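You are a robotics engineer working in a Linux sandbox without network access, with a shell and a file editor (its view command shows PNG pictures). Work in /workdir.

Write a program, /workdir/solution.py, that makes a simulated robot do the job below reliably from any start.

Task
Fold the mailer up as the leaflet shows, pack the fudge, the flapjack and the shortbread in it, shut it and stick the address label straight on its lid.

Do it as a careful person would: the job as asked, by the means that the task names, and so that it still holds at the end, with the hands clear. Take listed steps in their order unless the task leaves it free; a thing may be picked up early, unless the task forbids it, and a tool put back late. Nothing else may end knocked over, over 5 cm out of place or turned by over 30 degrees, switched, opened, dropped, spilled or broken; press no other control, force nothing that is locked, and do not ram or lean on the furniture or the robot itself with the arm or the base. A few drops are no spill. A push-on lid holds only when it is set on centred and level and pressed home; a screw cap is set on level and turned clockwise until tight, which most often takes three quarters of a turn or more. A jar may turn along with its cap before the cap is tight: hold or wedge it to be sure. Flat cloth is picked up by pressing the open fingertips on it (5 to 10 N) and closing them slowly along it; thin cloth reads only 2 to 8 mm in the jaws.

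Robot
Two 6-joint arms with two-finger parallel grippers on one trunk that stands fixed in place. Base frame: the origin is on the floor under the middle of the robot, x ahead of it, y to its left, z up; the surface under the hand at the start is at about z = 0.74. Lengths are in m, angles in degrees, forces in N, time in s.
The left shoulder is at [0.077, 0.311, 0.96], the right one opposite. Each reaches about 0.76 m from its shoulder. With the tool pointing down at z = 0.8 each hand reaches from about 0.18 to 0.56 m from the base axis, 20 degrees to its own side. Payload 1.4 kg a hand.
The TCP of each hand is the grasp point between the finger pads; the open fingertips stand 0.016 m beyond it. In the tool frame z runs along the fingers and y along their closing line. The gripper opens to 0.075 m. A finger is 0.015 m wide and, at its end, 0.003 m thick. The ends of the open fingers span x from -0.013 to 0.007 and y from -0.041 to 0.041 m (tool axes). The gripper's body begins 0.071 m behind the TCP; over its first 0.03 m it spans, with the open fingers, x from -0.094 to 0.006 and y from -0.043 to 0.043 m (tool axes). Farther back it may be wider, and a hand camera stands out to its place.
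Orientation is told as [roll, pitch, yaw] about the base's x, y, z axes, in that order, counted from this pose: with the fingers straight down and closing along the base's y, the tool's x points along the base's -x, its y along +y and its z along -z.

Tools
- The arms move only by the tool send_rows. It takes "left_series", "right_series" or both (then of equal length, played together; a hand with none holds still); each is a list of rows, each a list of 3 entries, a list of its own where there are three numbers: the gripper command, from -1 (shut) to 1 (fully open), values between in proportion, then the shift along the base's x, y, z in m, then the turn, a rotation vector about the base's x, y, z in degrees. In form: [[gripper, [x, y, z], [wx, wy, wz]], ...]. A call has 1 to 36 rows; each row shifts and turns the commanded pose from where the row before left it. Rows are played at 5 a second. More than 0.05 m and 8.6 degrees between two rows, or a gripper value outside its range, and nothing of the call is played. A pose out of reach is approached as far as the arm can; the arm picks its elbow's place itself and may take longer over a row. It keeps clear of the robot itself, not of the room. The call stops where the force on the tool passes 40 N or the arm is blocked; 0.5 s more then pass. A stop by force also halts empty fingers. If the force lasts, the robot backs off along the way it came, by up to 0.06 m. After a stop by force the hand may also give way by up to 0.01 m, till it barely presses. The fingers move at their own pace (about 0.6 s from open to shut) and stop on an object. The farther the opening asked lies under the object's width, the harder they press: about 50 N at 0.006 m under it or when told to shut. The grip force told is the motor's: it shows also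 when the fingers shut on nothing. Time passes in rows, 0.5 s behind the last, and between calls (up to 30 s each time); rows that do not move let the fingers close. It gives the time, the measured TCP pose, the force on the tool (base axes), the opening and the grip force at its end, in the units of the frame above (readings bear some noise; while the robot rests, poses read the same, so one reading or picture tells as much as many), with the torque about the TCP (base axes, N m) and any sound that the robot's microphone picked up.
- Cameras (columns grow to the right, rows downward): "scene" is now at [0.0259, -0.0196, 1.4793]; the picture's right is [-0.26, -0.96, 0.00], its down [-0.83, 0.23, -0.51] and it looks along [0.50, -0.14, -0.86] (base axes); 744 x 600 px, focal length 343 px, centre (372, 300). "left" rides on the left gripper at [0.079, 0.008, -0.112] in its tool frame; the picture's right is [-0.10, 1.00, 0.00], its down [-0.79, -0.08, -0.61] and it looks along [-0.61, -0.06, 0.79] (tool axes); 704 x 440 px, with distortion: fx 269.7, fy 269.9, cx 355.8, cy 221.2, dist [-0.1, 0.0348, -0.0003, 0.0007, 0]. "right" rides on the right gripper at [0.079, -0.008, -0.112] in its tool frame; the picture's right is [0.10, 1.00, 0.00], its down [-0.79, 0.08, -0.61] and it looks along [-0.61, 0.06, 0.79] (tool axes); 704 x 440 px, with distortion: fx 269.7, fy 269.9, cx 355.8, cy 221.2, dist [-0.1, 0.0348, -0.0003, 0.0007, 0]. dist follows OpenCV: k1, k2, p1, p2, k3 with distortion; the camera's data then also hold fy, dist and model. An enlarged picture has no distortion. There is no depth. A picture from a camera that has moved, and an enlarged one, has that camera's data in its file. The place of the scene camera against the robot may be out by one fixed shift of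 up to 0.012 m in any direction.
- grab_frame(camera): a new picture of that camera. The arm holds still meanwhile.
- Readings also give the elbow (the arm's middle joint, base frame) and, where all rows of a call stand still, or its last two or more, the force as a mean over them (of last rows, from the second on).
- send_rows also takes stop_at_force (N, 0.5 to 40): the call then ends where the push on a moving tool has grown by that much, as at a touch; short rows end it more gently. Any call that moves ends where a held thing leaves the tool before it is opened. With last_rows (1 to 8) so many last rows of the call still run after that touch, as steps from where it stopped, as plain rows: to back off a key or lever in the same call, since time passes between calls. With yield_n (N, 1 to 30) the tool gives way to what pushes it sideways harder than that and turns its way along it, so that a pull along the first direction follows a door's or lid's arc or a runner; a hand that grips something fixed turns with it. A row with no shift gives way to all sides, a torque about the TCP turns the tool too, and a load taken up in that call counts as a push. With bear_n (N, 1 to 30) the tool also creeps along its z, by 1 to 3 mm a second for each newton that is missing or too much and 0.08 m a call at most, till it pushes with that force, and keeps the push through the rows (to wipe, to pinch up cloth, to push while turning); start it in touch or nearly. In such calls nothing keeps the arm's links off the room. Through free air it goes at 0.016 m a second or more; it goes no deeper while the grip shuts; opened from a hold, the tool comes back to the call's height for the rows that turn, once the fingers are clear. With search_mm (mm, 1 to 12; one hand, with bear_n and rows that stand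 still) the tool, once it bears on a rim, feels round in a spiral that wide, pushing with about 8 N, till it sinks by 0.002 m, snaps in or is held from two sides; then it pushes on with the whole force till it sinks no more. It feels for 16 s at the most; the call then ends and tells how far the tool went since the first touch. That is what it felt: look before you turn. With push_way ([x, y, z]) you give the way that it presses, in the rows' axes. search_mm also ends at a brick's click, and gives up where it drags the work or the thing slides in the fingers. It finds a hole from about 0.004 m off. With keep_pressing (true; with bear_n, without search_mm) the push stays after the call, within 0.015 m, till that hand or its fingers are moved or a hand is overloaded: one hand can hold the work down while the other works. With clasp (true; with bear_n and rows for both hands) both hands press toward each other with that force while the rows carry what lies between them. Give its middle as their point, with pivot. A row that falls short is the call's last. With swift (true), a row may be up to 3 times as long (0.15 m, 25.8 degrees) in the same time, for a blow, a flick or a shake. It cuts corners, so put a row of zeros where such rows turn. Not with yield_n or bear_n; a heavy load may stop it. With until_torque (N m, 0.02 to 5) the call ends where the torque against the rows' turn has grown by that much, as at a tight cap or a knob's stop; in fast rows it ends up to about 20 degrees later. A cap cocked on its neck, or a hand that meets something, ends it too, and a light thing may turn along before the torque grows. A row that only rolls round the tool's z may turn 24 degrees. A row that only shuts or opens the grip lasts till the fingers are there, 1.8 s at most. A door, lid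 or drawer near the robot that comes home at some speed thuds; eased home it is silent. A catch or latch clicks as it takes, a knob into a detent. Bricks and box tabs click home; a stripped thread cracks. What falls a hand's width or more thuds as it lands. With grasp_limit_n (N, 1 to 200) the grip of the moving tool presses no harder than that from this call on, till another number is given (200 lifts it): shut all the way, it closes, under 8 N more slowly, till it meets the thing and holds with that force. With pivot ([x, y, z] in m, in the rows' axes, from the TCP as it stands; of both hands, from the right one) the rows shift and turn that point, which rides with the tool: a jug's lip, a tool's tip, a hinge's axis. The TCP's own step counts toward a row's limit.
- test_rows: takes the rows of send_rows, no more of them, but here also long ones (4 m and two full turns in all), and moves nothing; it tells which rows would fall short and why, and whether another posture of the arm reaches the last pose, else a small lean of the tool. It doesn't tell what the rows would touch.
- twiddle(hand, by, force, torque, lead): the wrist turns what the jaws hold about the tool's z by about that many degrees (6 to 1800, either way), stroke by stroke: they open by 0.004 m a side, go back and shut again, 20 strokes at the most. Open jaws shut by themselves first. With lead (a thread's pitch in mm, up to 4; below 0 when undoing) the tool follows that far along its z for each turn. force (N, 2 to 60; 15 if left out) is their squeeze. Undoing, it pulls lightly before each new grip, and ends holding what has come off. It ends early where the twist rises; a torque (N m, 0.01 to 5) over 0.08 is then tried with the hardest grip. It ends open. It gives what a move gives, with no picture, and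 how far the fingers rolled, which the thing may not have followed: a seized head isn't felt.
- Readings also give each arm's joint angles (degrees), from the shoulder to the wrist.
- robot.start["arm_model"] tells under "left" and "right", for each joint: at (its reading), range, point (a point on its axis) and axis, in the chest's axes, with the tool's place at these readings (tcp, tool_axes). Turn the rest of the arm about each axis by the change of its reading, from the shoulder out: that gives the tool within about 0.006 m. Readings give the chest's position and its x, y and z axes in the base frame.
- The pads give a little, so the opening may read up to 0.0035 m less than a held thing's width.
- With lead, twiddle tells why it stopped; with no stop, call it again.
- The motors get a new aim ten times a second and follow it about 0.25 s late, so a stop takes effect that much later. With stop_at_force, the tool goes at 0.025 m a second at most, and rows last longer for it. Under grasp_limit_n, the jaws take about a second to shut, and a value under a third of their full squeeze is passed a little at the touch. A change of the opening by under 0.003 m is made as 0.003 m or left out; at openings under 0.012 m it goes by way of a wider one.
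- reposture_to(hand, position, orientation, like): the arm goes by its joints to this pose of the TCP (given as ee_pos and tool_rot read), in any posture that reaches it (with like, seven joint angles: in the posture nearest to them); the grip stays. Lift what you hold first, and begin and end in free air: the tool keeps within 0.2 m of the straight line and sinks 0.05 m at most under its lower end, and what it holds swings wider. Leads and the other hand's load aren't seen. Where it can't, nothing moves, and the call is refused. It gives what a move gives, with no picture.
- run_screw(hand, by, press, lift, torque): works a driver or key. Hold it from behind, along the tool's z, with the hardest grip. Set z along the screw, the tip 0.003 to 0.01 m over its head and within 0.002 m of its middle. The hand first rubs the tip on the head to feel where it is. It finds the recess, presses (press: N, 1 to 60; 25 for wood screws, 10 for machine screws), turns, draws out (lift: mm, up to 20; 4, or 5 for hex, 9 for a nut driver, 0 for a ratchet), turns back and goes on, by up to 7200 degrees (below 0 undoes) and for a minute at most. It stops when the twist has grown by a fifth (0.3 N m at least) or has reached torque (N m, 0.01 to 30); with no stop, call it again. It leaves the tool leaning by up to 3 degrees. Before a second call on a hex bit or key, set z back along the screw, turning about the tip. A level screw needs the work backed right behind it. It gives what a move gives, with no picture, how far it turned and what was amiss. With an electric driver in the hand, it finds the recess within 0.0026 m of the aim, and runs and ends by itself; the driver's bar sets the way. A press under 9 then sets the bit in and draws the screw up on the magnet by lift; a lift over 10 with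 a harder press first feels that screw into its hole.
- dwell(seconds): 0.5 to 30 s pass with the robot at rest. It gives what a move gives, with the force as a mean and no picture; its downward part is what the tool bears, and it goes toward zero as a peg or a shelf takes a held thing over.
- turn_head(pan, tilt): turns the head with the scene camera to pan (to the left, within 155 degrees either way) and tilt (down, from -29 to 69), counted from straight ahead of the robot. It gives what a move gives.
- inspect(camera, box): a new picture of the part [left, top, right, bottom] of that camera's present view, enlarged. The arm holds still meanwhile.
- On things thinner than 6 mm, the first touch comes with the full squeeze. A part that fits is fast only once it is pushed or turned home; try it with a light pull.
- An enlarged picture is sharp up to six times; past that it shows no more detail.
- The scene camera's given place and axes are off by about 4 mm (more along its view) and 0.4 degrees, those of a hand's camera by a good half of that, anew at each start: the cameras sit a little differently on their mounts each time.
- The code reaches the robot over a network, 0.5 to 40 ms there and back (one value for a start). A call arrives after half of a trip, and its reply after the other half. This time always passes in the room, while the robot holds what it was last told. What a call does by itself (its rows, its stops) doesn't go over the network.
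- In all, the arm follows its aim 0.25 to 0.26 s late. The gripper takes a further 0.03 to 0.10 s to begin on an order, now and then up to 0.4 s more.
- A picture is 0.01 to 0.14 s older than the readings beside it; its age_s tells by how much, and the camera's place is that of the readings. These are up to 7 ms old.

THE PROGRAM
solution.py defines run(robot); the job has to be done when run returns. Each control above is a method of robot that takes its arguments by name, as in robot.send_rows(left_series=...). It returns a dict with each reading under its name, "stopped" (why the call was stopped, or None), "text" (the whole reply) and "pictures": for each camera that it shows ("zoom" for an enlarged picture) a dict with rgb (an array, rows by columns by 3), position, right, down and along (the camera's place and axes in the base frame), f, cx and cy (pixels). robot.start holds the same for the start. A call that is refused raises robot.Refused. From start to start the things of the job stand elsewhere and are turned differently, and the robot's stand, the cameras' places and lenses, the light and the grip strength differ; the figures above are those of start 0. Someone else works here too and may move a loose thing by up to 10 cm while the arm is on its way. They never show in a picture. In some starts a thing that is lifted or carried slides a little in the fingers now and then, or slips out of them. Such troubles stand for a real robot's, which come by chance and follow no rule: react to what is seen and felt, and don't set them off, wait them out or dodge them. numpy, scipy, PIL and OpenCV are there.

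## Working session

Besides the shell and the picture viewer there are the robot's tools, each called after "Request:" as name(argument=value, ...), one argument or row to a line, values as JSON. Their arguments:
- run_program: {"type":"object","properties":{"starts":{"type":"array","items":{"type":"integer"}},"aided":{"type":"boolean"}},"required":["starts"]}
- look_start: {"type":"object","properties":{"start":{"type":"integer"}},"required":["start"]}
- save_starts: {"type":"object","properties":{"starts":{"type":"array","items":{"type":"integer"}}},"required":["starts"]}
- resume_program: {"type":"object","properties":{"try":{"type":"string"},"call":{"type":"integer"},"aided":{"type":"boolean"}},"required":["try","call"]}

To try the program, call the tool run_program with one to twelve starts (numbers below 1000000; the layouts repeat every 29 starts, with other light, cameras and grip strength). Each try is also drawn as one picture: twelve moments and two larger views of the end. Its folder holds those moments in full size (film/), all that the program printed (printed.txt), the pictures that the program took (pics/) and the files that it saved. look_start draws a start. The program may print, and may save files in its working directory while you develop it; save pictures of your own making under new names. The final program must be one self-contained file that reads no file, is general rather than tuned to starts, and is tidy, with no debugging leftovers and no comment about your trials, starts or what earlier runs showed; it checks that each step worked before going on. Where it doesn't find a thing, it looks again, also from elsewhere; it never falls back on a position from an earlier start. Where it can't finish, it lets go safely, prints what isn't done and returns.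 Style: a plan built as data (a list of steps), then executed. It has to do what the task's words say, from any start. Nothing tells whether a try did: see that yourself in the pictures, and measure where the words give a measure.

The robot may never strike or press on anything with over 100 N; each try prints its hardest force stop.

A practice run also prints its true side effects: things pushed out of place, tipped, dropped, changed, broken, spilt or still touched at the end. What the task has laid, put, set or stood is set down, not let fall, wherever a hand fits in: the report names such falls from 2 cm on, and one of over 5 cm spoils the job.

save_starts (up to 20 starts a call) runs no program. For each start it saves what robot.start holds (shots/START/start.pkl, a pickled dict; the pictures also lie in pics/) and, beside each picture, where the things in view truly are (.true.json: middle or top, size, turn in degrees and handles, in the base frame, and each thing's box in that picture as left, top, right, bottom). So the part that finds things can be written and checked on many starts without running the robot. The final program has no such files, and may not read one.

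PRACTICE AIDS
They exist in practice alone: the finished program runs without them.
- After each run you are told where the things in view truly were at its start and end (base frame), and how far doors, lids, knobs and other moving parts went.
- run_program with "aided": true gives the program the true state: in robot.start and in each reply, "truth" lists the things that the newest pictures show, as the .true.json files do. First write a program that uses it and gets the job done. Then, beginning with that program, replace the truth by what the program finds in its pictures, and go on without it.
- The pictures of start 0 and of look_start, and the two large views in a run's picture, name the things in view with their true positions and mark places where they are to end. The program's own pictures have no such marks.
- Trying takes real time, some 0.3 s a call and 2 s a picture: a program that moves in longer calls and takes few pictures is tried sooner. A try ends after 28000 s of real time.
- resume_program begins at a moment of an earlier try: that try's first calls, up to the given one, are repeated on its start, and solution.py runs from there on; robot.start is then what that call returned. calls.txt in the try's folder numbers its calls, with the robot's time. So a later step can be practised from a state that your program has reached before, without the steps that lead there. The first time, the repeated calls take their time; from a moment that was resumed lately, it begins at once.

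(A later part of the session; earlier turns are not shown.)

```bash
cd /workdir; sed -n 1,360p src/d_job.py
```

```text
# ---------------------------------------------------------------- the job
WORK_X = 368
WALL = 68.7
LID, FLAP = 131, 249.4
LID_TOP = 70
SOLE = V(.7, 0, 18.5)       # on the level of the fingers' lowest corner, under the middle of a sweet that is held at 30 degrees


def finger(hand, width):
    """The tip of the finger that faces the lid, when the hand stands over the front wall with its camera outward."""
    return V(-2, -SIDE[hand] * (width / 2 + 1.5), 16)


class Job(Rig):
    def survey(self):
        """Finds the mailer, learns the arms' errors on it, and notes what stands round it."""
        self.park()
        self.take(self.robot.turn_head(pan=0, tilt=60))
        self.find_blank(ez=10, wx=.4, wy=.4)
        self.calibrate()
        self.stand_aside(*SIDE)
        sweets, label = [self.locate_sweet(name) for name in TINTS], self.locate_label()
        self.blocks = [Block(sweet.middle, sweet.way, size) for sweet in sweets for size in (V(120, 88, BOARD), SWEET + BOARD * Z)]
        self.blocks.append(Block(label.middle + 38 * label.way, label.way, FEEDER))
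        self.park()

    def recover(self):
        """Lets go of everything, and finds out how the mailer lies."""
        for hand in list(self.grips):
            with suppress(Trouble):
                self.release_front(hand)
        self.withdraw()
        if self.blocks:
            self.refind()

    def locate_sweet(self, name):
        return self.search(name, 'left', lambda view, centre, radius: find_sweet(view, name, centre, radius, TABLE + BOARD), V(440, 270), 360)

    def locate_label(self):
        return self.search('label', 'right', lambda view, centre, radius: find_label(view, centre, radius, TABLE + FEEDER[2]), V(410, -400), 280)

    # ------------------------------------------------------------ the front and back walls
    def front_pinch(self, hand, x, lean, tilt, width, press=17, jaws=None):
        """One fingertip in the front crease, with the jaws that wide."""
        s = SIDE[hand]
        R = spin(X, -tilt) @ spin(Y, s * lean) @ axes(-Z, s * X)
        return Aim(V(s * x, FRONT + 1.5, CARD), R, width if jaws is None else jaws, finger(hand, width) + 7 * X, -press * Z)

    def best_pinch(self):
        """The hand, the place along the front wall and the least lean that reach it well; and how well they do."""
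        def ease(style):
            return self.ease(style[0], [self.front_pinch(*style, -2, OPEN).moved(-6 * Y), self.front_pinch(*style, -2, OPEN, 0).moved(70 * Z),
                                        self.front_pinch(*style, 50, 64)])

        style = max(((hand, x, lean) for lean in (15, 25) for x in (40, -40, 70, -70) for hand in SIDE), key=lambda style: min(ease(style), 6))
        return style, ease(style)

    def drag(self, y):
        """Drags the flat mailer toward the working place under two fingertips."""
        hand = 'left' if self.box['y'] > 0 else 'right'
        on = Aim(V(SIDE[hand] * 30, -20, CARD), spin(Y, SIDE[hand] * 25) @ axes(-Z, SIDE[hand] * X), OPEN, TIP + 7 * X)
        by = np.clip(V(WORK_X + 35 - self.box['x'], y - self.box['y'], 0), -50, 50) @ self.frame.R
        pull = 5 * unit(by) - 14 * Z
        self.move({hand: [on.moved(70 * Z), on.moved(15 * Z)]})
        self.move({hand: [on, on._replace(force=-7 * Z), on._replace(force=-14 * Z), on._replace(force=pull), on.moved(by, force=pull)]}, step=10, rest=1)
        self.move({hand: [on.moved(by, force=-7 * Z), on.moved(by), on.moved(by + 80 * Z)]})
        self.park(hand)

    def work_lane(self):
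        """The y at which the flat mailer can be drawn near and swung up."""
        return self.lane(WORK_X, -70, [(243 * s, y, z) for s in (1, -1) for y, z in ((-120, 0), (-90, 0), (70, 0), (95, 50))] + [(-258, -10, 16)])

    def hover_over_front(self):
        """Brings a hand over the front wall of the flat mailer. Gives how it is to pinch it."""
        for _ in range(6):
            share = self.find_blank()
            expected, (style, ease) = self.frame, self.best_pinch()
            if ease < 2:
                self.drag(self.work_lane())
                continue
            self.move({style[0]: [self.front_pinch(*style, -2, OPEN, 0).moved(up * Z) for up in (100, 55)]}, rest=1)
            if self.look() > .8 * share and norm(self.frame.origin - expected.origin) < 8 and self.frame.R[0] @ expected.R[0] > cos(4):
                return style
            self.park(style[0])
        raise Trouble('no hand has got over the front wall')

    def tip_front(self, style):
        """Pinches the front wall from its crease to its edge and tips it up by one stroke; a flat wall is given time to yield."""
        hand = style[0]

        def pinch(*how, **more):
            return self.front_pinch(*style, *how, **more)

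        self.look_down(hand)
        self.forget_trim(hand)
        self.move({hand: [pinch(-2, OPEN, 0).moved(14 * Z)]})
        self.settle(hand)
        self.move({hand: [pinch(-2, OPEN, press) for press in (0, 6, 12, 17)]}, step=7, rest=1)
        self.move({hand: [pinch(-2, WALL * cos(self.box['front']) + 1, jaws=44)]}, rest=5, grasp_limit_n=14)
        span = self.arm[hand].width
        for tilt, rest in ((13, 10), (18, 10), (50, 1)) if self.box['front'] < 10 else ((50, 1),):
            self.move({hand: [pinch(tilt, span, jaws=44)]}, turn=4.5, rest=rest)
            if span > 58 and self.arm[hand].width < span - 8:
                break
        else:
            self.box['front'] = 21 + .6 * self.box['front']
        back = .7 * tilt
        self.move({hand: [pinch(back, span, 12, 44), pinch(back, OPEN, 12), pinch(back, OPEN, 8), pinch(back / 3, OPEN, 3),
                          pinch(-2, OPEN, 0).moved(35 * Z)]}, rest=1)

    def raise_front(self):
        """Tips the front wall up till it can be taken by its faces."""
        style = self.hover_over_front()
        for _ in range(8):
            if self.box['front'] < 40:
                self.tip_front(style)
        self.look_down(style[0], front=8)
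        self.move({style[0]: [self.aim(style[0]).moved(70 * Z)]})
        if self.box['front'] < 34:
            raise Trouble('the front wall does not come up')

    def draw_in(self):
        """Draws the mailer by its front wall to the working place, and squares it there."""
        y = self.work_lane()

        def ease(style):
            aims = [self.wall_pinch(*style, OPEN, 5), self.wall_pinch(*style, 0), self.wall_pinch(*style, OPEN, 5).moved(70 * Z)]
            return min(self.ease(style[0], aims), self.ease(style[0], aims, frame_at(WORK_X, y)))

        styles = [(hand, x, 10, lean) for hand in (self.nearer_hand(y), *SIDE) for lean in (25, 35, 45) for x in (70, 40, -40, -70)]
        style = max(styles, key=lambda style: min(ease(style), 3))
        self.park(OTHER[style[0]])
        self.grip_front(*style)
        self.slide(style[0], x=WORK_X, y=y, yaw=-90)
        if style != styles[0]:
            self.free_front()

    def wall_pinch(self, hand, x, z, lean, width, gap=0):
        """Fingers astride the upright front wall, with the one inside at a gap from it."""
        s = SIDE[hand]
        return Aim(V(s * x, FRONT + 3 + gap, z), spin(X, -3) @ spin(Y, s * lean) @ axes(-Z, s * X), width, finger(hand, max(width, CARD)))

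    def grip_front(self, hand, x, z, lean):
        """Sets one fingertip in the front crease and closes the other on the wall, which stands it upright."""
        def pinch(*how):
            return self.wall_pinch(hand, x, z, lean, *how)

        wide = min(WALL * cos(self.box['front']) + 24, OPEN)
        self.forget_trim(hand)
        self.move({hand: [pinch(wide, 5).moved((130 - z) * Z), pinch(wide, 5).moved((80 - z) * Z)]})
        self.move({hand: [pinch(wide, 5)] + [pinch(width) for width in np.arange(wide - 12, 8, -7)] + [pinch(0)]}, step=25, rest=2, grasp_limit_n=200)
        self.box['front'] = 93.
        self.attach(hand, 'front')
        self.box['front'] = 90.
        self.check_card('the front wall', hand)
        self.move({hand: [self.carry(hand)]})

    def release_front(self, hand):
        """Opens the outer finger only, so that the wall springs back without moving the mailer, and lifts the hand."""
        inner = self.aim(hand).about(finger(hand, CARD))._replace(force=np.zeros(3))
        self.box['front'] = (46., 84., 89.)[len(self.rolled)]
        del self.grips[hand]
        widths = np.arange(13, 30 if self.rolled else OPEN, 8)
        self.move({hand: [inner.moved(min(width / 8, 5) * Y, width=width, at=finger(hand, width)) for width in widths]}, rest=1)
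        self.move({hand: [self.aim(hand).moved(V(SIDE[hand] * 20, 0, 105 - inner.point[2]))]})

    def hold_front(self, hand, lean=32):
        """Has that hand hold the front wall, unless it does so firmly already."""
        if hand not in self.grips or self.arm[hand].squeeze < 25:
            self.free_front()
            self.look(front=5, back=10, lid=6)
            self.grip_front(hand, *((50, 40, 40) if self.rolled else (70, 10, lean)))

    def free_front(self):
        for hand in list(self.grips):
            self.release_front(hand)
        self.park()

    def let_go(self, hand, back):
        """Opens the jaws and draws them off along the fingers."""
        free = self.aim(hand)._replace(width=30, force=np.zeros(3))
        self.move({hand: [free]}, rest=1)
        self.move({hand: [free.moved(-back * free.R[:, 2])]})

    def slide(self, hand, **place):
        """Draws the mailer over the table by the wall in that hand."""
        start, end = (V(box['x'], box['y'], box['yaw']) for box in (self.box, dict(self.box, **place)))
        path = [self.carry(hand, x=x, y=y, yaw=yaw).moved(8 * Z) for x, y, yaw in (start, self.waypoint(start, end), end)]
        self.move({hand: path + [self.carry(hand, **place)]}, step=25, turn=4, rest=1)
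        self.box.update(place)
        self.shift((self.now(hand).point - self.aim(hand).point) * V(1, 1, 0))

    @staticmethod
    def nearer_hand(y):
        return 'left' if y > 8 else 'right'

    def fold_back(self):
        """Pins the back wall to the table, and swings the base over it by the front wall."""
        hand = next(iter(self.grips), self.nearer_hand(self.box['y']))
        other, s = OTHER[hand], SIDE[hand]
        if self.box['back'] > 45:
            return
        self.hold_front(hand, 25)
        self.slide(hand, x=308, yaw=-90)

        def swing(up, wall, across, along):
            force = across * V(0, sin(up), cos(up)) + along * V(0, cos(up), -sin(up))
            return self.carry(hand, pitch=-up, front=wall - up).moved(2 * BACK * V(0, 1 - cos(up), sin(up)), force=force)

        pin = Aim(V(-s * 70, BACK + 56, CARD), spin(X, -12) @ spin(Y, -s * 25) @ axes(-Z, -s * X))
        self.move({other: [pin.moved(90 * Z), pin.moved(15 * Z)]})
        self.move({other: [pin, pin._replace(force=-14 * Z)]}, step=8, rest=1)
        self.move({hand: [swing(up, 90 + up / 8, 2 + up / 30, 1) for up in (15, 30, 45, 60, 75, 93)]}, step=20, rest=1)
        self.insist(hand, Y, slacken=False)
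        self.move({hand: [swing(93, 101, self.aim(hand).force[1], 12)]}, rest=1)
        self.insist(hand, Y, most=4, slacken=False)
        across = self.aim(hand).force[1] - 12 * cos(93)
        self.move({other: [pin, pin.moved(V(-s * 20, 10, 30)), pin.moved(V(-s * 120, 10, 130))]})
        self.move({hand: [swing(up, 102, across, along) for up, along in ((102, 10), (115, 7), (128, 5), (140, 5))]}, step=20, rest=1)
        self.wait(10)
        back = (125, 2.5, 3), (105, 1.5, 3), (85, 0, 2), (60, 0, 0), (40, 0, 0), (20, 0, 0), (6, 0, 0)
        self.move({hand: [swing(up, 90 + up / 12, across, along) for up, across, along in back]}, step=20, rest=1)
        self.box['back'] = 65.
        self.slide(hand, x=WORK_X + 7)
        self.park(other)
        self.look([dict(back=back) for back in (65., 45., 20.)], back=6, lid=3, front=3, bearL=5, bearR=5)
        if self.box['back'] < 45:
            raise Trouble('the back wall has not stayed up')

    def set_back(self):
        """Bends the back wall nearly flat onto the base by its ear, so that it stays upright afterwards."""
        hand, other, s, ear = 'left', 'right', -1, 'bearL'
        grip = Aim(V(s * 130, BACK + 44, CARD / 2), axes(V(-s * cos(55), -sin(55), 0), Y))

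        def bend(wall, kink=0, force=0):
            return self.on(ear, grip, back=wall, **{ear: -kink}).about(TIP - 20 * Z)._replace(force=-force * Z)

        self.hold_front(other)
        self.slide(other, x=WORK_X + 7, y=self.lane(WORK_X + 7, self.box['y'], [(s * 268, y, 42) for y in (-20, 10, 40)]), yaw=-90)
        astride = bend(self.box['back'] + 7)._replace(width=40)
        self.move({hand: [astride.moved(V(s * 90, 0, 70)), astride.moved(-45 * astride.R[:, 2])]})
        self.settle(hand)
        self.move({hand: [astride, astride._replace(width=0)]}, step=15, rest=1, grasp_limit_n=200)
        self.check_card('the back ear', hand)
        self.release_front(other)
        self.park(other)
        arc = (80, 0, 4), (100, 0, 6), (120, 0, 8), (138, 14, 12), (147, 34, 16), (155, 54, 19)
        self.move({hand: [bend(*each) for each in arc]}, turn=5, rest=1)
        self.insist(hand, -Z, 2, 6)
        self.wait(10)
        self.move({hand: [bend(wall, kink, force / 2) for wall, kink, force in arc[-2:1:-1]] + [bend(105), bend(90)]}, turn=5, rest=1)
        self.let_go(hand, 60)
        self.move({hand: [self.aim(hand).moved(V(s * 90, -20, 40))]})
        self.park()
        self.box.update(front=42., **{ear: -20.})
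        self.look([dict(back=back) for back in (90., 75.)], back=6, lid=3, front=8, bearL=8, bearR=8)
        if self.box['back'] < 78:
            raise Trouble('the back wall does not stand upright')

    # ------------------------------------------------------------ the side walls
    def fold_ears(self, hand):
        """Brings that side of the mailer where the hand has room, and turns its two ears in."""
        s, side, other = SIDE[hand], 'LR'[SIDE[hand] > 0], OTHER[hand]
        self.hold_front(other)
        reach = [(s * x, y, z) for x, z in ((256, 16), (322, 60)) for y in (-40, 0, 30)]
        self.slide(other, x=380, y=self.lane(380, 0 if s > 0 else self.box['y'], reach), yaw=-90)
        self.look(back=5, lid=3, **{'bear' + side: 10})
        self.fold_ear(hand, 'back')
        if s < 0:
            self.draw_back_up(hand)
        self.fold_ear(hand, 'front')
        self.park(hand)
        self.look(back=5, lid=3, **{'bear' + side: 10, 'fear' + side: 10})

    def fold_ear(self, hand, wall):
        """Pushes an ear well past square with the shut fingers."""
        s = SIDE[hand]
        name = wall[0] + 'ear' + 'LR'[s > 0]

        def push(angle, off=5, force=0):
            face = self.on(name, Aim(V(s * 140, (BACK + 32) * (1 if wall == 'back' else -1), -off), np.eye(3), force=force * Z), **{name: angle})
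            if wall == 'front':
                return face._replace(R=spin(Y, s * 38) @ axes(-Z, s * X))
            return face._replace(R=spin(Z, -s * .4 * angle) @ spin(Y, s * 42) @ axes(-Z, -Y))

        first = int(min(self.box[name], 0))
        start = push(first, 22)
        self.move({hand: [start.moved(V(s * 70, 0, 90)), start.moved(V(s * 30, 0, 30)), start]})
        self.move({hand: [push(angle, force=.5 + angle / 100) for angle in np.linspace(first, 144 if wall == 'back' else 134, 13)]}, rest=1)
        self.wait(4)
        self.move({hand: [push(angle, off) for angle, off in ((130, 5), (110, 8), (90, 14), (80, 24))]})
        self.move({hand: [self.aim(hand).moved(V(s * 50, -30 * (wall == 'back'), 70))]})
        self.box[name] = 80.

    def draw_back_up(self, hand):
        """Draws the back wall upright by its folded ear."""
        grip = Aim(V(SIDE[hand] * 97, BACK + 31, 33), axes(V(0, -cos(46), -sin(46)), Z))
        astride = self.on('back', grip, back=78).moved(SIDE[hand] * 4 * X, width=42)
        self.move({hand: [astride.moved(-70 * astride.R[:, 2]), astride]})
        self.move({hand: [self.on('back', grip, back=78)]}, rest=2, grasp_limit_n=200)
        self.move({hand: [self.on('back', grip, back=angle) for angle in (84, 96)]}, turn=4, rest=2)
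        self.move({hand: [self.on('back', grip, back=88)]})
        self.let_go(hand, 70)

    @staticmethod
    def over_side(hand, x, z, lean, width=0, inward=0, down=0, finger=-1):
        """The hand across its side wall, with the inner (-1) or outer (1) fingertip that far out and up."""
        s = SIDE[hand]
        R = spin(X, 15) @ spin(Y, s * lean) @ axes(-Z, -Y)
        at = V(-2, np.sign(R[0, 1]) * s * finger * (width / 2 + 1.5 * (finger < 0)), 16)
        return Aim(V(s * x, -20, z), R, width, at, V(-s * inward, 0, -down))

    def roll_side(self, hand):
        """Lifts a side wall and rolls it over the ears, with one finger on each of its halves."""
        s, side, other = SIDE[hand], 'LR'[SIDE[hand] > 0], OTHER[hand]
        halves = [name + side for name in ('outer', 'top', 'inner')]

        def tip(*how):
            return self.over_side(hand, *how)

        def astride(z, width, inward, down, lean, x=101):
            return self.over_side(hand, x, z, lean, width, inward, down, 1)

        def braced(force):
            return [self.carry(other)._replace(force=s * force * X)]

        if hand in self.rolled:
            return
        self.hold_front(other)
        if self.box[halves[0]]:
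            self.look([dict(zip(halves, angles)) for angles in ((0., 0., 0.), (25., 25., 15.), (45., 48., 45.))], **dict.fromkeys(halves, 10))
        flat = self.box[halves[0]] < 25
        self.box.update(dict.fromkeys(halves, 45.))
        if flat:
            self.move({other: [self.carry(other, roll=-s * 10).moved((98 * sin(10) + 2) * Z)], hand: [tip(262, 110, 28)]})
            self.move({hand: [tip(259, 24, 28), tip(240, 17, 34), tip(225, 16, 42)]}, step=20)
            self.move({hand: [tip(217, 52, 48)], other: [self.carry(other)]}, step=15)
            path = [tip(185, 80, 48, 20, 1, -1), tip(140, 98, 40, 50, 2.5, -.5), tip(92, 108, 25, 70, 4, 0), tip(68, 100, 18, 70, 5, 3)]
        else:
            self.move({hand: [astride(z, OPEN, 0, 0, 55, 195) for z in (110, 32)]})
            path = [astride(32, OPEN, 1, 0, 55, 140), astride(40, OPEN, 3, 0, 50, 106), astride(52, OPEN, 4, 3, 30, 106)]
        self.move({hand: path + [tip(52, 84, 14, 66, 5, 6), tip(50, 68, 12, 62, 4, 7)], other: braced(2)}, step=12, rest=1)
        self.move({hand: [astride(54, 46, 8, 8, 8), astride(42, 40, 8, 10, 3)], other: braced(4)}, step=6, rest=1)
        self.move({hand: [astride(28, 34, 8, 10, 2), astride(16, 32, 8, 7, 2)]}, step=6, rest=1)
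        self.latch(hand)
        self.rolled.append(hand)
        self.box.update(dict.fromkeys(halves + ['fear' + side, 'bear' + side], 90.), back=89.)
        self.move({hand: [self.aim(hand)._replace(width=22)]}, rest=2, grasp_limit_n=200)
        self.let_go(hand, 80)

    def latch(self, hand):
        """Squeezes the rolled wall, and slides down it with a light grip, which draws its tabs into the slots."""
        def astride(z, width, inward, down):
            return self.over_side(hand, 101, z, 0, width, inward, down, 1)

        shut, clicks = astride(18, 9, 0, 0)._replace(width=0), self.clicks
        for grip in (13, 17, 10, 13):
            self.insist(hand, -Z, 4, 6, False)
            self.move({hand: [astride(16, 20, 6, 3), shut], OTHER[hand]: [self.carry(OTHER[hand])]}, step=6, rest=4, grasp_limit_n=200)
```

```bash
cd /workdir; sed -n 361,723p src/d_job.py
```

```text
            if self.arm[hand].width < 7:
                raise Trouble('the side wall is not in the jaws')
            if self.arm[hand].width < 11:
                self.move({hand: [shut]}, rest=3, grasp_limit_n=grip)
                for force in (10, 18, 24, 30):
                    if self.clicks < clicks + 2 and self.now(hand).point[2] > 8:
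                        self.move({hand: [shut._replace(force=-force * Z)]}, rest=2)
                self.move({hand: [shut.moved((self.now(hand).point - shut.point) * Z, force=-3 * Z)]}, rest=1)
            if self.clicks > clicks:
                return
            self.move({hand: [astride(16, 26, 6, 3)]}, rest=2, grasp_limit_n=200)
        raise Trouble('the tabs have not clicked into their slots')

    def seat_side(self, hand):
        """Presses a side wall home by its ridge."""
        s = SIDE[hand]
        ridge = Aim(V(s * 93, -12, 71), axes(-Z, s * X), 40)
        self.move({hand: [ridge.moved(V(s * 10, -10, 28)), ridge.moved(12 * Z)]})
        self.move({hand: [ridge._replace(force=-force * Z) for force in (0, 7, 14, 20)]}, step=8, rest=3)
        self.move({hand: [ridge, ridge.moved(V(s * 10, -10, 40))]})
        self.park(hand)
        if self.clicks < 2 * len(self.rolled):
            raise Trouble('one tab has not clicked into its slot')

    # ------------------------------------------------------------ packing
    def bring_to_sweets(self):
        self.hold_front('left')
        nearest = min(block.middle[1] for block in self.blocks[:-1])
        self.slide('left', x=380, y=self.lane(380, np.clip(nearest - 280, -60, 40)), yaw=-90)
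        self.free_front()
        self.look(back=2, lid=8, flap=5)

    def astride_sweet(self, sweet):
        """An aim astride a sweet that leans along it, as it must to fit in the mailer later; None if it is out of reach."""
        way = sweet.way * np.sign(sweet.way[1])
        for lean in (0, 4, -4, 8, -8):
            for end in (1, -1):
                R = spin(way, -lean) @ axes(-Z * cos(30) - end * way * sin(30), end * way)
                aim = self.frame.into(Aim(sweet.middle, R, 72, SOLE))
                if self.ease('left', [aim.moved(-20 * Z), aim.moved(70 * Z)]) > 1.5:
                    return aim

    def draw_near(self, sweet):
        """Hooks a sweet that lies too far off and draws it toward the robot."""
        out = unit(cross(sweet.way, Z) * np.sign(sweet.way[1]))
        hook = self.frame.into(Aim(sweet.middle + 38 * out, axes(out * sin(42) - Z * cos(42), -out), 0, TIP + 7 * X))
        by = -80 * out @ self.frame.R
        self.move({'left': [hook.moved(by + 90 * Z), hook.moved(30 * Z)]})
        self.settle('left')
        self.move({'left': [hook, hook.moved(by), hook.moved(by * .85 + 25 * Z), hook.moved(by + 110 * Z)]}, step=12)
        self.stand_aside('left')

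    def pick(self, name):
        """Takes a sweet by its long sides. Gives how high above its foot the fingers hold it."""
        hand = 'left'
        self.stand_aside(hand)
        sweet = self.locate_sweet(name)
        for _ in range(4):
            grip = self.astride_sweet(sweet)
            if not grip:
                self.draw_near(sweet)
                sweet = self.locate_sweet(name)
                continue
            self.move({hand: [grip.moved(120 * Z), grip.moved(60 * Z)]}, rest=1)
            expected, sweet = sweet, find_sweet(self.hand_view(hand), name, sweet.middle, 170, TABLE + BOARD)
            if not sweet:
                raise Trouble(f'the {name} is not under the hand')
            grip = self.astride_sweet(sweet)
            if grip and norm(sweet.middle - expected.middle) < 12 and abs(sweet.way @ expected.way) > cos(10):
                break
        else:
            raise Trouble(f'the hand has not got over the {name}')
        self.move({hand: [grip.moved(22 * Z)]})
        self.settle(hand)
        self.move({hand: [grip, grip.moved(-22 * Z)]}, step=10, rest=1)
        floor = self.now(hand).point[2]
        if floor > BOARD + 9:
            raise Trouble(f'the fingers have not got past the {name}')
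        grip = grip.moved((floor + 5 - grip.point[2]) * Z)
        self.move({hand: [grip.moved(4 * Z), grip]})
        self.move({hand: [grip._replace(width=0)]}, rest=3, grasp_limit_n=12)
        height = self.now(hand).point[2] - floor
        self.move({hand: [grip.moved(15 * Z, width=0)]})
        self.check_held(name)
        self.move({hand: [grip.moved(100 * Z, width=0)]})
        return height

    def check_held(self, name):
        if abs(self.arm['left'].width - SWEET[1]) > 7:
            raise Trouble(f'the {name} is not in the jaws')

    def pack(self, name, x):
        """Lays a sweet in the mailer, that far from its middle. The last one goes between the others, which the fingers cannot pass."""
        hand, height = 'left', self.pick(name)
        inside = Aim(V(x, 3, CARD + height if x else CARD + SWEET[2] + 3), axes(V(0, sin(30), -cos(30)), -Y), 0, SOLE)
        over = inside.moved((108 - inside.point[2]) * Z)
        self.move({hand: [over.moved(V(-190 - x, -30, 8)), over.moved(-10 * Y), over.moved(-22 * Z)]})
        self.check_held(name)
        self.move({hand: [inside.moved(25 * Z)]}, step=20)
        self.settle(hand)
        self.move({hand: [inside.moved(-2 * Z)]}, step=10, rest=1)
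        self.check_held(name)
        self.move({hand: [inside._replace(width=55)]}, rest=2)
        self.move({hand: [inside.moved(25 * Z, width=55)]}, step=12)
        self.leave_box()

    def spread(self):
        """Parts the first two sweets with the opening jaws."""
        hand = 'left'
        inside = Aim(V(0, 13, CARD + 3), axes(V(0, sin(38), -cos(38)), -Y), 0, TIP + 7 * X)
        self.move({hand: [inside.moved(V(-150, -40, 110)), inside.moved(V(0, -20, 100)), inside.moved(28 * Z)]}, rest=1)
        self.settle(hand)
        self.move({hand: [inside]}, step=10, rest=1, grasp_limit_n=200)
        self.move({hand: [inside._replace(width=width) for width in (12, 22, 32, 40, 46)]}, rest=1)
        self.move({hand: [inside.moved(25 * Z, width=42)]}, step=12)
        self.leave_box()

    def leave_box(self):
        now = self.aim('left')
        above = now.moved(V(0, -15, 105 - now.point[2]))
        self.move({'left': [above, above.moved(V(-170, -20, 20))]})

    # ------------------------------------------------------------ shutting
    def bring_to_hands(self):
        self.hold_front('right')
        self.slide('right', x=450, y=self.lane(450, -25), yaw=-90)
        self.free_front()

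    def fold_flap(self, hand='right'):
        """Takes the tuck flap by its faces and tips it past square, bearing down on the lid so that the mailer stays put."""
        self.look(lid=8, flap=5)
        s, upright = SIDE[hand], 90 - self.box['back']

        def hold(angle, lid=0, width=0, force=0):
            grip = Aim(V(s * 22, FLAP + 44, CARD / 2), axes(V(-s * sin(33), -cos(33), 0), s * X), width)
            return self.on('flap', grip, lid=upright + lid, flap=angle)._replace(force=-force * Z)

        astride = hold(16, self.box['lid'] - upright, 50).moved(12 * Y)
        self.move({hand: [astride.moved(V(s * 70, -50, 70)), astride.moved(-45 * astride.R[:, 2])]})
        self.settle(hand)
        self.move({hand: [astride, astride.moved(-6 * Y, width=28), hold(12, 4)]}, step=12, rest=2, grasp_limit_n=200)
        self.check_card('the tuck flap', hand)
        self.move({hand: [hold(35, 0, 0, 3), hold(60, -3, 0, 5), hold(80, -6, 0, 5), hold(98, -10, 0, 5)]}, turn=5, rest=1)
        self.wait(6)
        self.move({hand: [hold(78, -4, 0, 3), hold(56), hold(56, 0, 24), hold(56, 0, 24)]})
        free = self.aim(hand)
        self.move({hand: [free.moved(-35 * free.R[:, 2]), free.moved(V(s * 120, -40, 50))]})
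        self.box.update(lid=upright + 2, flap=53.)
        self.park()

    def wing_grip(self, hand, angle, lid=0, width=0):
        s = SIDE[hand]
        wing = 'wing' + 'LR'[s > 0]
        aim = Aim(V(s * 127, LID + 78, CARD / 2), axes(V(-s * cos(37), -sin(37), 0), -Y), width, force=angle / 60 * Z * (width == 0))
        return self.on(wing, aim, **{wing: angle, 'lid': 90 - self.box['back'] + lid})

    def leave_wing(self, hand):
        s, free = SIDE[hand], self.aim(hand)._replace(width=13, force=np.zeros(3))
        clear = free.moved(-34 * free.R[:, 2] + s * 3 * X)
        self.move({hand: [free]}, rest=2)
        self.move({hand: [clear]}, step=15)
        self.move({hand: [clear.moved(V(s * 90, 10, 60), R=spin(Z, s * 45) @ spin(X, -30) @ clear.R)]})

    def lid_point(self, panel, reach, lid, flap=0):
        """A point on the outside of the lid or its flap, that far beyond the crease between them."""
        return self.on(panel, Aim(V(8, FLAP + reach, 0), np.eye(3)), lid=lid, flap=flap).point

    @staticmethod
    def bracket(point, tilt, width, ahead, down, finger=1):
        """The right hand with its front (1) or back (-1) fingertip at that point."""
        return Aim(point, spin(X, tilt) @ spin(Y, 20) @ axes(-Z, X), width, V(-2, finger * width / 2, 18), V(0, ahead, -down))

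    def tuck_wings(self):
        """Turns both wings in at once, so that the mailer itself is not turned, and leads the lid down till they are inside."""
        def both(*steps):
            return {hand: [self.wing_grip(hand, *step) for step in steps] for hand in SIDE}

        def bear(lid, down=0):
            return self.bracket(self.lid_point('flap', 12, lid, 52 + 2 * down), 0, 30, 0, down)

        self.look(lid=8, flap=12)
        astride = both((8, self.box['lid'] + self.box['back'] - 90, 44))
        self.move({hand: [aim.moved(-back * aim.R[:, 2]) for back in (90, 50)] for hand, (aim,) in astride.items()})
        self.settle(*SIDE)
        self.move({hand: [aim, aim._replace(width=0)] for hand, (aim,) in astride.items()}, step=15, rest=2, grasp_limit_n=200)
        self.check_card('a wing', *SIDE)
        self.move(both((25,), (45,), (65,), (80,), (93,)), turn=5, rest=1)
        self.move(both((93, 12), (92, 24), (91, 33)), step=6, turn=4, rest=1)
        self.box.update(wingL=89., wingR=89., lid=31.)
        self.leave_wing('right')
        self.look(lid=4, flap=8)
        above = bear(self.box['lid'])
        self.move({'right': [above.moved(V(150, -20, 50)), above.moved(V(0, -10, 40)), above.moved(12 * Z)]})
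        self.settle('right')
        self.move({'right': [above, bear(32, 2.5)]}, step=6, rest=1)
        self.leave_wing('left')
        for each in (35, 4), (42, 4), (50, 3):
            self.move({'right': [bear(*each)]}, step=5, rest=1)
        self.insist('right', -Z, 3, 4)
        self.wait(3)
        self.move({'right': [bear(40), bear(36).moved(25 * Z), bear(36).moved(V(150, -20, 50))]}, step=25)
        self.box['lid'] = 36.

    def pin_mailer(self):
        """Bears on the left wall's ridge with the left hand, so that the mailer does not slide."""
        for x in (-93, -89, -98):
            ridge = Aim(V(x, -5, 72), spin(Y, -27) @ axes(-Z, -Y))
            self.move({'left': [ridge.moved(V(-50, 0, 60)), ridge.moved(V(-4, 0, 14))]})
            self.settle('left')
            self.move({'left': [ridge._replace(force=-force * Z) for force in (0, 7, 14)]}, step=8, rest=1)
            if self.now('left').point[2] > 65:
                return
        raise Trouble('the fingers slip off the ridge')

    def tuck_flap(self):
        """Folds the flap with one fingertip, and with the other on the lid lowers the flap's edge behind the front wall."""
        hand = 'right'

        def fold(lid, flap, ahead=0, down=0, reach=42):
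            return self.bracket(self.lid_point('flap', reach, lid, flap), max(lid - 46, -3), 60, ahead, down)

        def press(lid, tilt, width, down):
            return self.bracket(self.lid_point('lid', -58, lid), tilt, width, 0, down, -1)

        self.look(lid=6, flap=8)
        self.pin_mailer()
        lid, flap = self.box['lid'] - 2, self.box['flap'] + 3
        above = fold(lid, flap)
        self.move({hand: [above.moved(45 * Z), above.moved(14 * Z)]})
        self.settle(hand)
        self.move({hand: [above]}, step=6)
        for each in ((lid + 50) / 2, 68, 0, 2), (49, 82, 1.2, 2.5), (52, 96, 2.6, 2.8), (53, 106, 3.3, 2.8), (54, 113, 3.6, 2.8):
            self.move({hand: [fold(*each)]}, step=5, rest=1)
        self.insist(hand, Y, 3, 3)
        ahead = self.aim(hand).force[1] - 1
        for each in (59, 113, ahead, 3.5), (64, 113, ahead - .5, 4), (67, 112, ahead - 1, 4):
            self.move({hand: [fold(*each)]}, step=5, rest=1)
        self.insist(hand, -Z, 3, 3)
        for each in (69, 16, 68, 4), (73, 9, 75, 5), (80, 3, 75, 7):
            self.move({hand: [press(*each)]}, step=5, turn=4, rest=1)
        off = self.aim('left')._replace(force=np.zeros(3))
        self.move({'left': [off, off.moved(V(-15, 0, 20)), off.moved(V(-90, 0, 70))]})
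        self.move({hand: [press(92, 0, 75, 10)]}, step=5, turn=4, rest=1)
        self.wait(10)
        light = self.aim(hand)._replace(force=np.zeros(3))
        self.move({hand: [light, light.moved(70 * Z)]}, step=15)
        self.park()
        share = self.look([dict(lid=90., flap=88.), dict(lid=75., flap=85.), dict(lid=70., flap=50.)], lid=4, flap=4)
        if share < .6 or self.box['lid'] < 86 or self.box['flap'] < 80:
            raise Trouble('the lid has not stayed shut')
        self.box.update(lid=91., flap=88.)

    # ------------------------------------------------------------ the label
    @staticmethod
    def label_grip(y, z, pitch, slant, width=0):
        """An aim for the tip of the right hand's lower finger, in the frame of a label that lies level."""
        R = spin(X, -pitch) @ axes(V(-sin(slant), cos(slant), 0), -X)
        return Aim(V(0, y, z), R, width, V(-2, -np.sign(R[2, 1]) * width / 2, 16))

    def peel_label(self):
        """Pinches the label's overhang and peels it off the feeder. Gives the slant at which the fingers hold it."""
        hand, top = 'right', FEEDER[2]
        self.stand_aside(hand)
        label = self.locate_label()
        for _ in range(3):
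            feeder = frame_at(*label.middle[:2], atan(label.way[1], label.way[0]) - 90)
            style = max(((45, 15), (45, 10), (55, 15), (45, 20), (58, 20), (45, 5), (58, 27)), key=lambda style: min(5, self.ease(
                hand, [self.label_grip(y, top + z, *style, 36) for y, z in ((-68, -17), (-70, 40), (-30, 0), (-12, 70))], feeder)))
            self.move({hand: [self.label_grip(-70, top + z, *style, 36) for z in (70, 20)]}, feeder, rest=1)
            expected, label = label, find_label(self.hand_view(hand), label.middle, 170, TABLE + top)
            if not label:
                raise Trouble('the label is not ahead of the hand')
            if norm(label.middle - expected.middle) < 12 and label.way @ expected.way > cos(8):
                break
            self.move({hand: [self.label_grip(-70, top + 70, *style, 36)]}, feeder)
        feeder = frame_at(*label.middle[:2], atan(label.way[1], label.way[0]) - 90)
        self.move({hand: [self.label_grip(-68, top - 17, *style, 36)]}, feeder)
        self.settle(hand)
        self.move({hand: [self.label_grip(-32, top - 17, *style, 36)]}, feeder, step=12, rest=1)
        self.settle(hand)
        self.move({hand: [self.label_grip(-30, top, *style, 36)]}, feeder, step=6, rest=1)
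        self.move({hand: [self.label_grip(-30, top, *style, width) for width in (30, 24, 18, 12, 0)]}, feeder, rest=2, grasp_limit_n=200)
        self.move({hand: [self.label_grip(y, top + z, *style) for y, z in ((-22, 22), (-12, 48), (-12, 70))]}, feeder, step=6, rest=1)
        self.move({hand: [self.label_grip(-12, top + 100, *style)]}, feeder)
        return style[1]

    def stick_label(self):
        """Lays the label on the lid from its far end on, pins it while the fingers slide out, and rubs it down."""
        slant, free = self.peel_label(), 68

        def hold(rise, width=0, back=0):
            return self.label_grip(45 - np.sqrt(free ** 2 - min(rise, 45) ** 2) - back, LID_TOP + rise, 30, slant, width).moved(20 * X)

        def rub(x, y, down=0, along=0):
            return Aim(V(20 + x, y, LID_TOP), spin(X, 12) @ spin(Y, -45) @ axes(-Z, -Y), force=V(0, along, -down))

        self.move({'right': [hold(100), hold(65)]}, rest=1)
        self.settle('right')
        self.move({'right': [hold(rise) for rise in (42, 30, 18, 6)]}, step=6, rest=1)
        self.move({'left': [rub(-120, 30).moved(110 * Z), rub(-12, 30).moved(40 * Z), rub(-12, 30).moved(12 * Z)]})
        self.move({'left': [rub(-12, 30), rub(-12, 30, 5)]}, step=6, rest=2)
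        self.move({'right': [hold(6, 20)]}, rest=2)
        self.move({'right': [hold(6, 20, 45)]}, step=6, rest=1)
        self.move({'right': [hold(6, 20, 45).moved(V(60, -10, 70))]})
        self.park('right')
        for x in (0, -20, 20):
            self.move({'left': [self.aim('left').moved(12 * Z, force=np.zeros(3)), rub(x, 38).moved(12 * Z)]})
            self.move({'left': [rub(x, 38, 5), rub(x, 38, 5), rub(x, 34, 5, -2), rub(x, -42, 5, -2), rub(x, -42, 5)]}, step=10)
        self.move({'left': [rub(20, -42), rub(20, -42).moved(70 * Z)]}, step=15)
        self.park()
        self.look(lid=2)
        middle = self.frame.out(rub(0, 0)).point
        label = find_label(self.zoom(middle, 130), middle, 110, middle[2])
        if not label:
            raise Trouble('the label is not on the lid')
        print(f'The label lies {abs(atan(*(label.way @ self.frame.R)[:2])):.1f} degrees off straight.')


PLAN = (
    ('find the mailer and the things round it', Job.survey),
    ('raise the front wall', Job.raise_front),
    ('draw the mailer near', Job.draw_in),
    ('raise the back wall', Job.fold_back),
    ('crease the back wall', Job.set_back),
    ('turn in the left ears', Job.fold_ears, 'left'),
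    ('roll in the left wall', Job.roll_side, 'left'),
    ('press the left wall home', Job.seat_side, 'left'),
    ('turn in the right ears', Job.fold_ears, 'right'),
    ('roll in the right wall', Job.roll_side, 'right'),
    ('press the right wall home', Job.seat_side, 'right'),
    ('bring the mailer to the sweets', Job.bring_to_sweets),
    ('pack the fudge', Job.pack, 'fudge', 35),
    ('pack the flapjack', Job.pack, 'flapjack', -35),
    ('make room between them', Job.spread),
    ('pack the shortbread', Job.pack, 'shortbread', 0),
    ('bring the mailer between the hands', Job.bring_to_hands),
    ('fold the tuck flap', Job.fold_flap),
    ('tuck in the wings', Job.tuck_wings),
    ('tuck in the flap and shut the lid', Job.tuck_flap),
    ('stick the label on', Job.stick_label),
)
TRIES = 4


def attempt(job, what, step, *details):
    """Carries out a step; after trouble the hands let go and it is begun anew."""
    for _ in range(TRIES):
        try:
            step(job, *details)
            return True
        except (Trouble, job.robot.Refused) as trouble:
            print(f'Trying to {what}: {trouble}.')
            job.recover()
    return False


def run(robot):
    job = Job(robot)
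    for k, step in enumerate(PLAN):
        if not attempt(job, *step):
            print('Not done:', '; '.join(what for what, *_ in PLAN[k:]))
            return
    print('The mailer is folded, packed, shut and labelled.')
```

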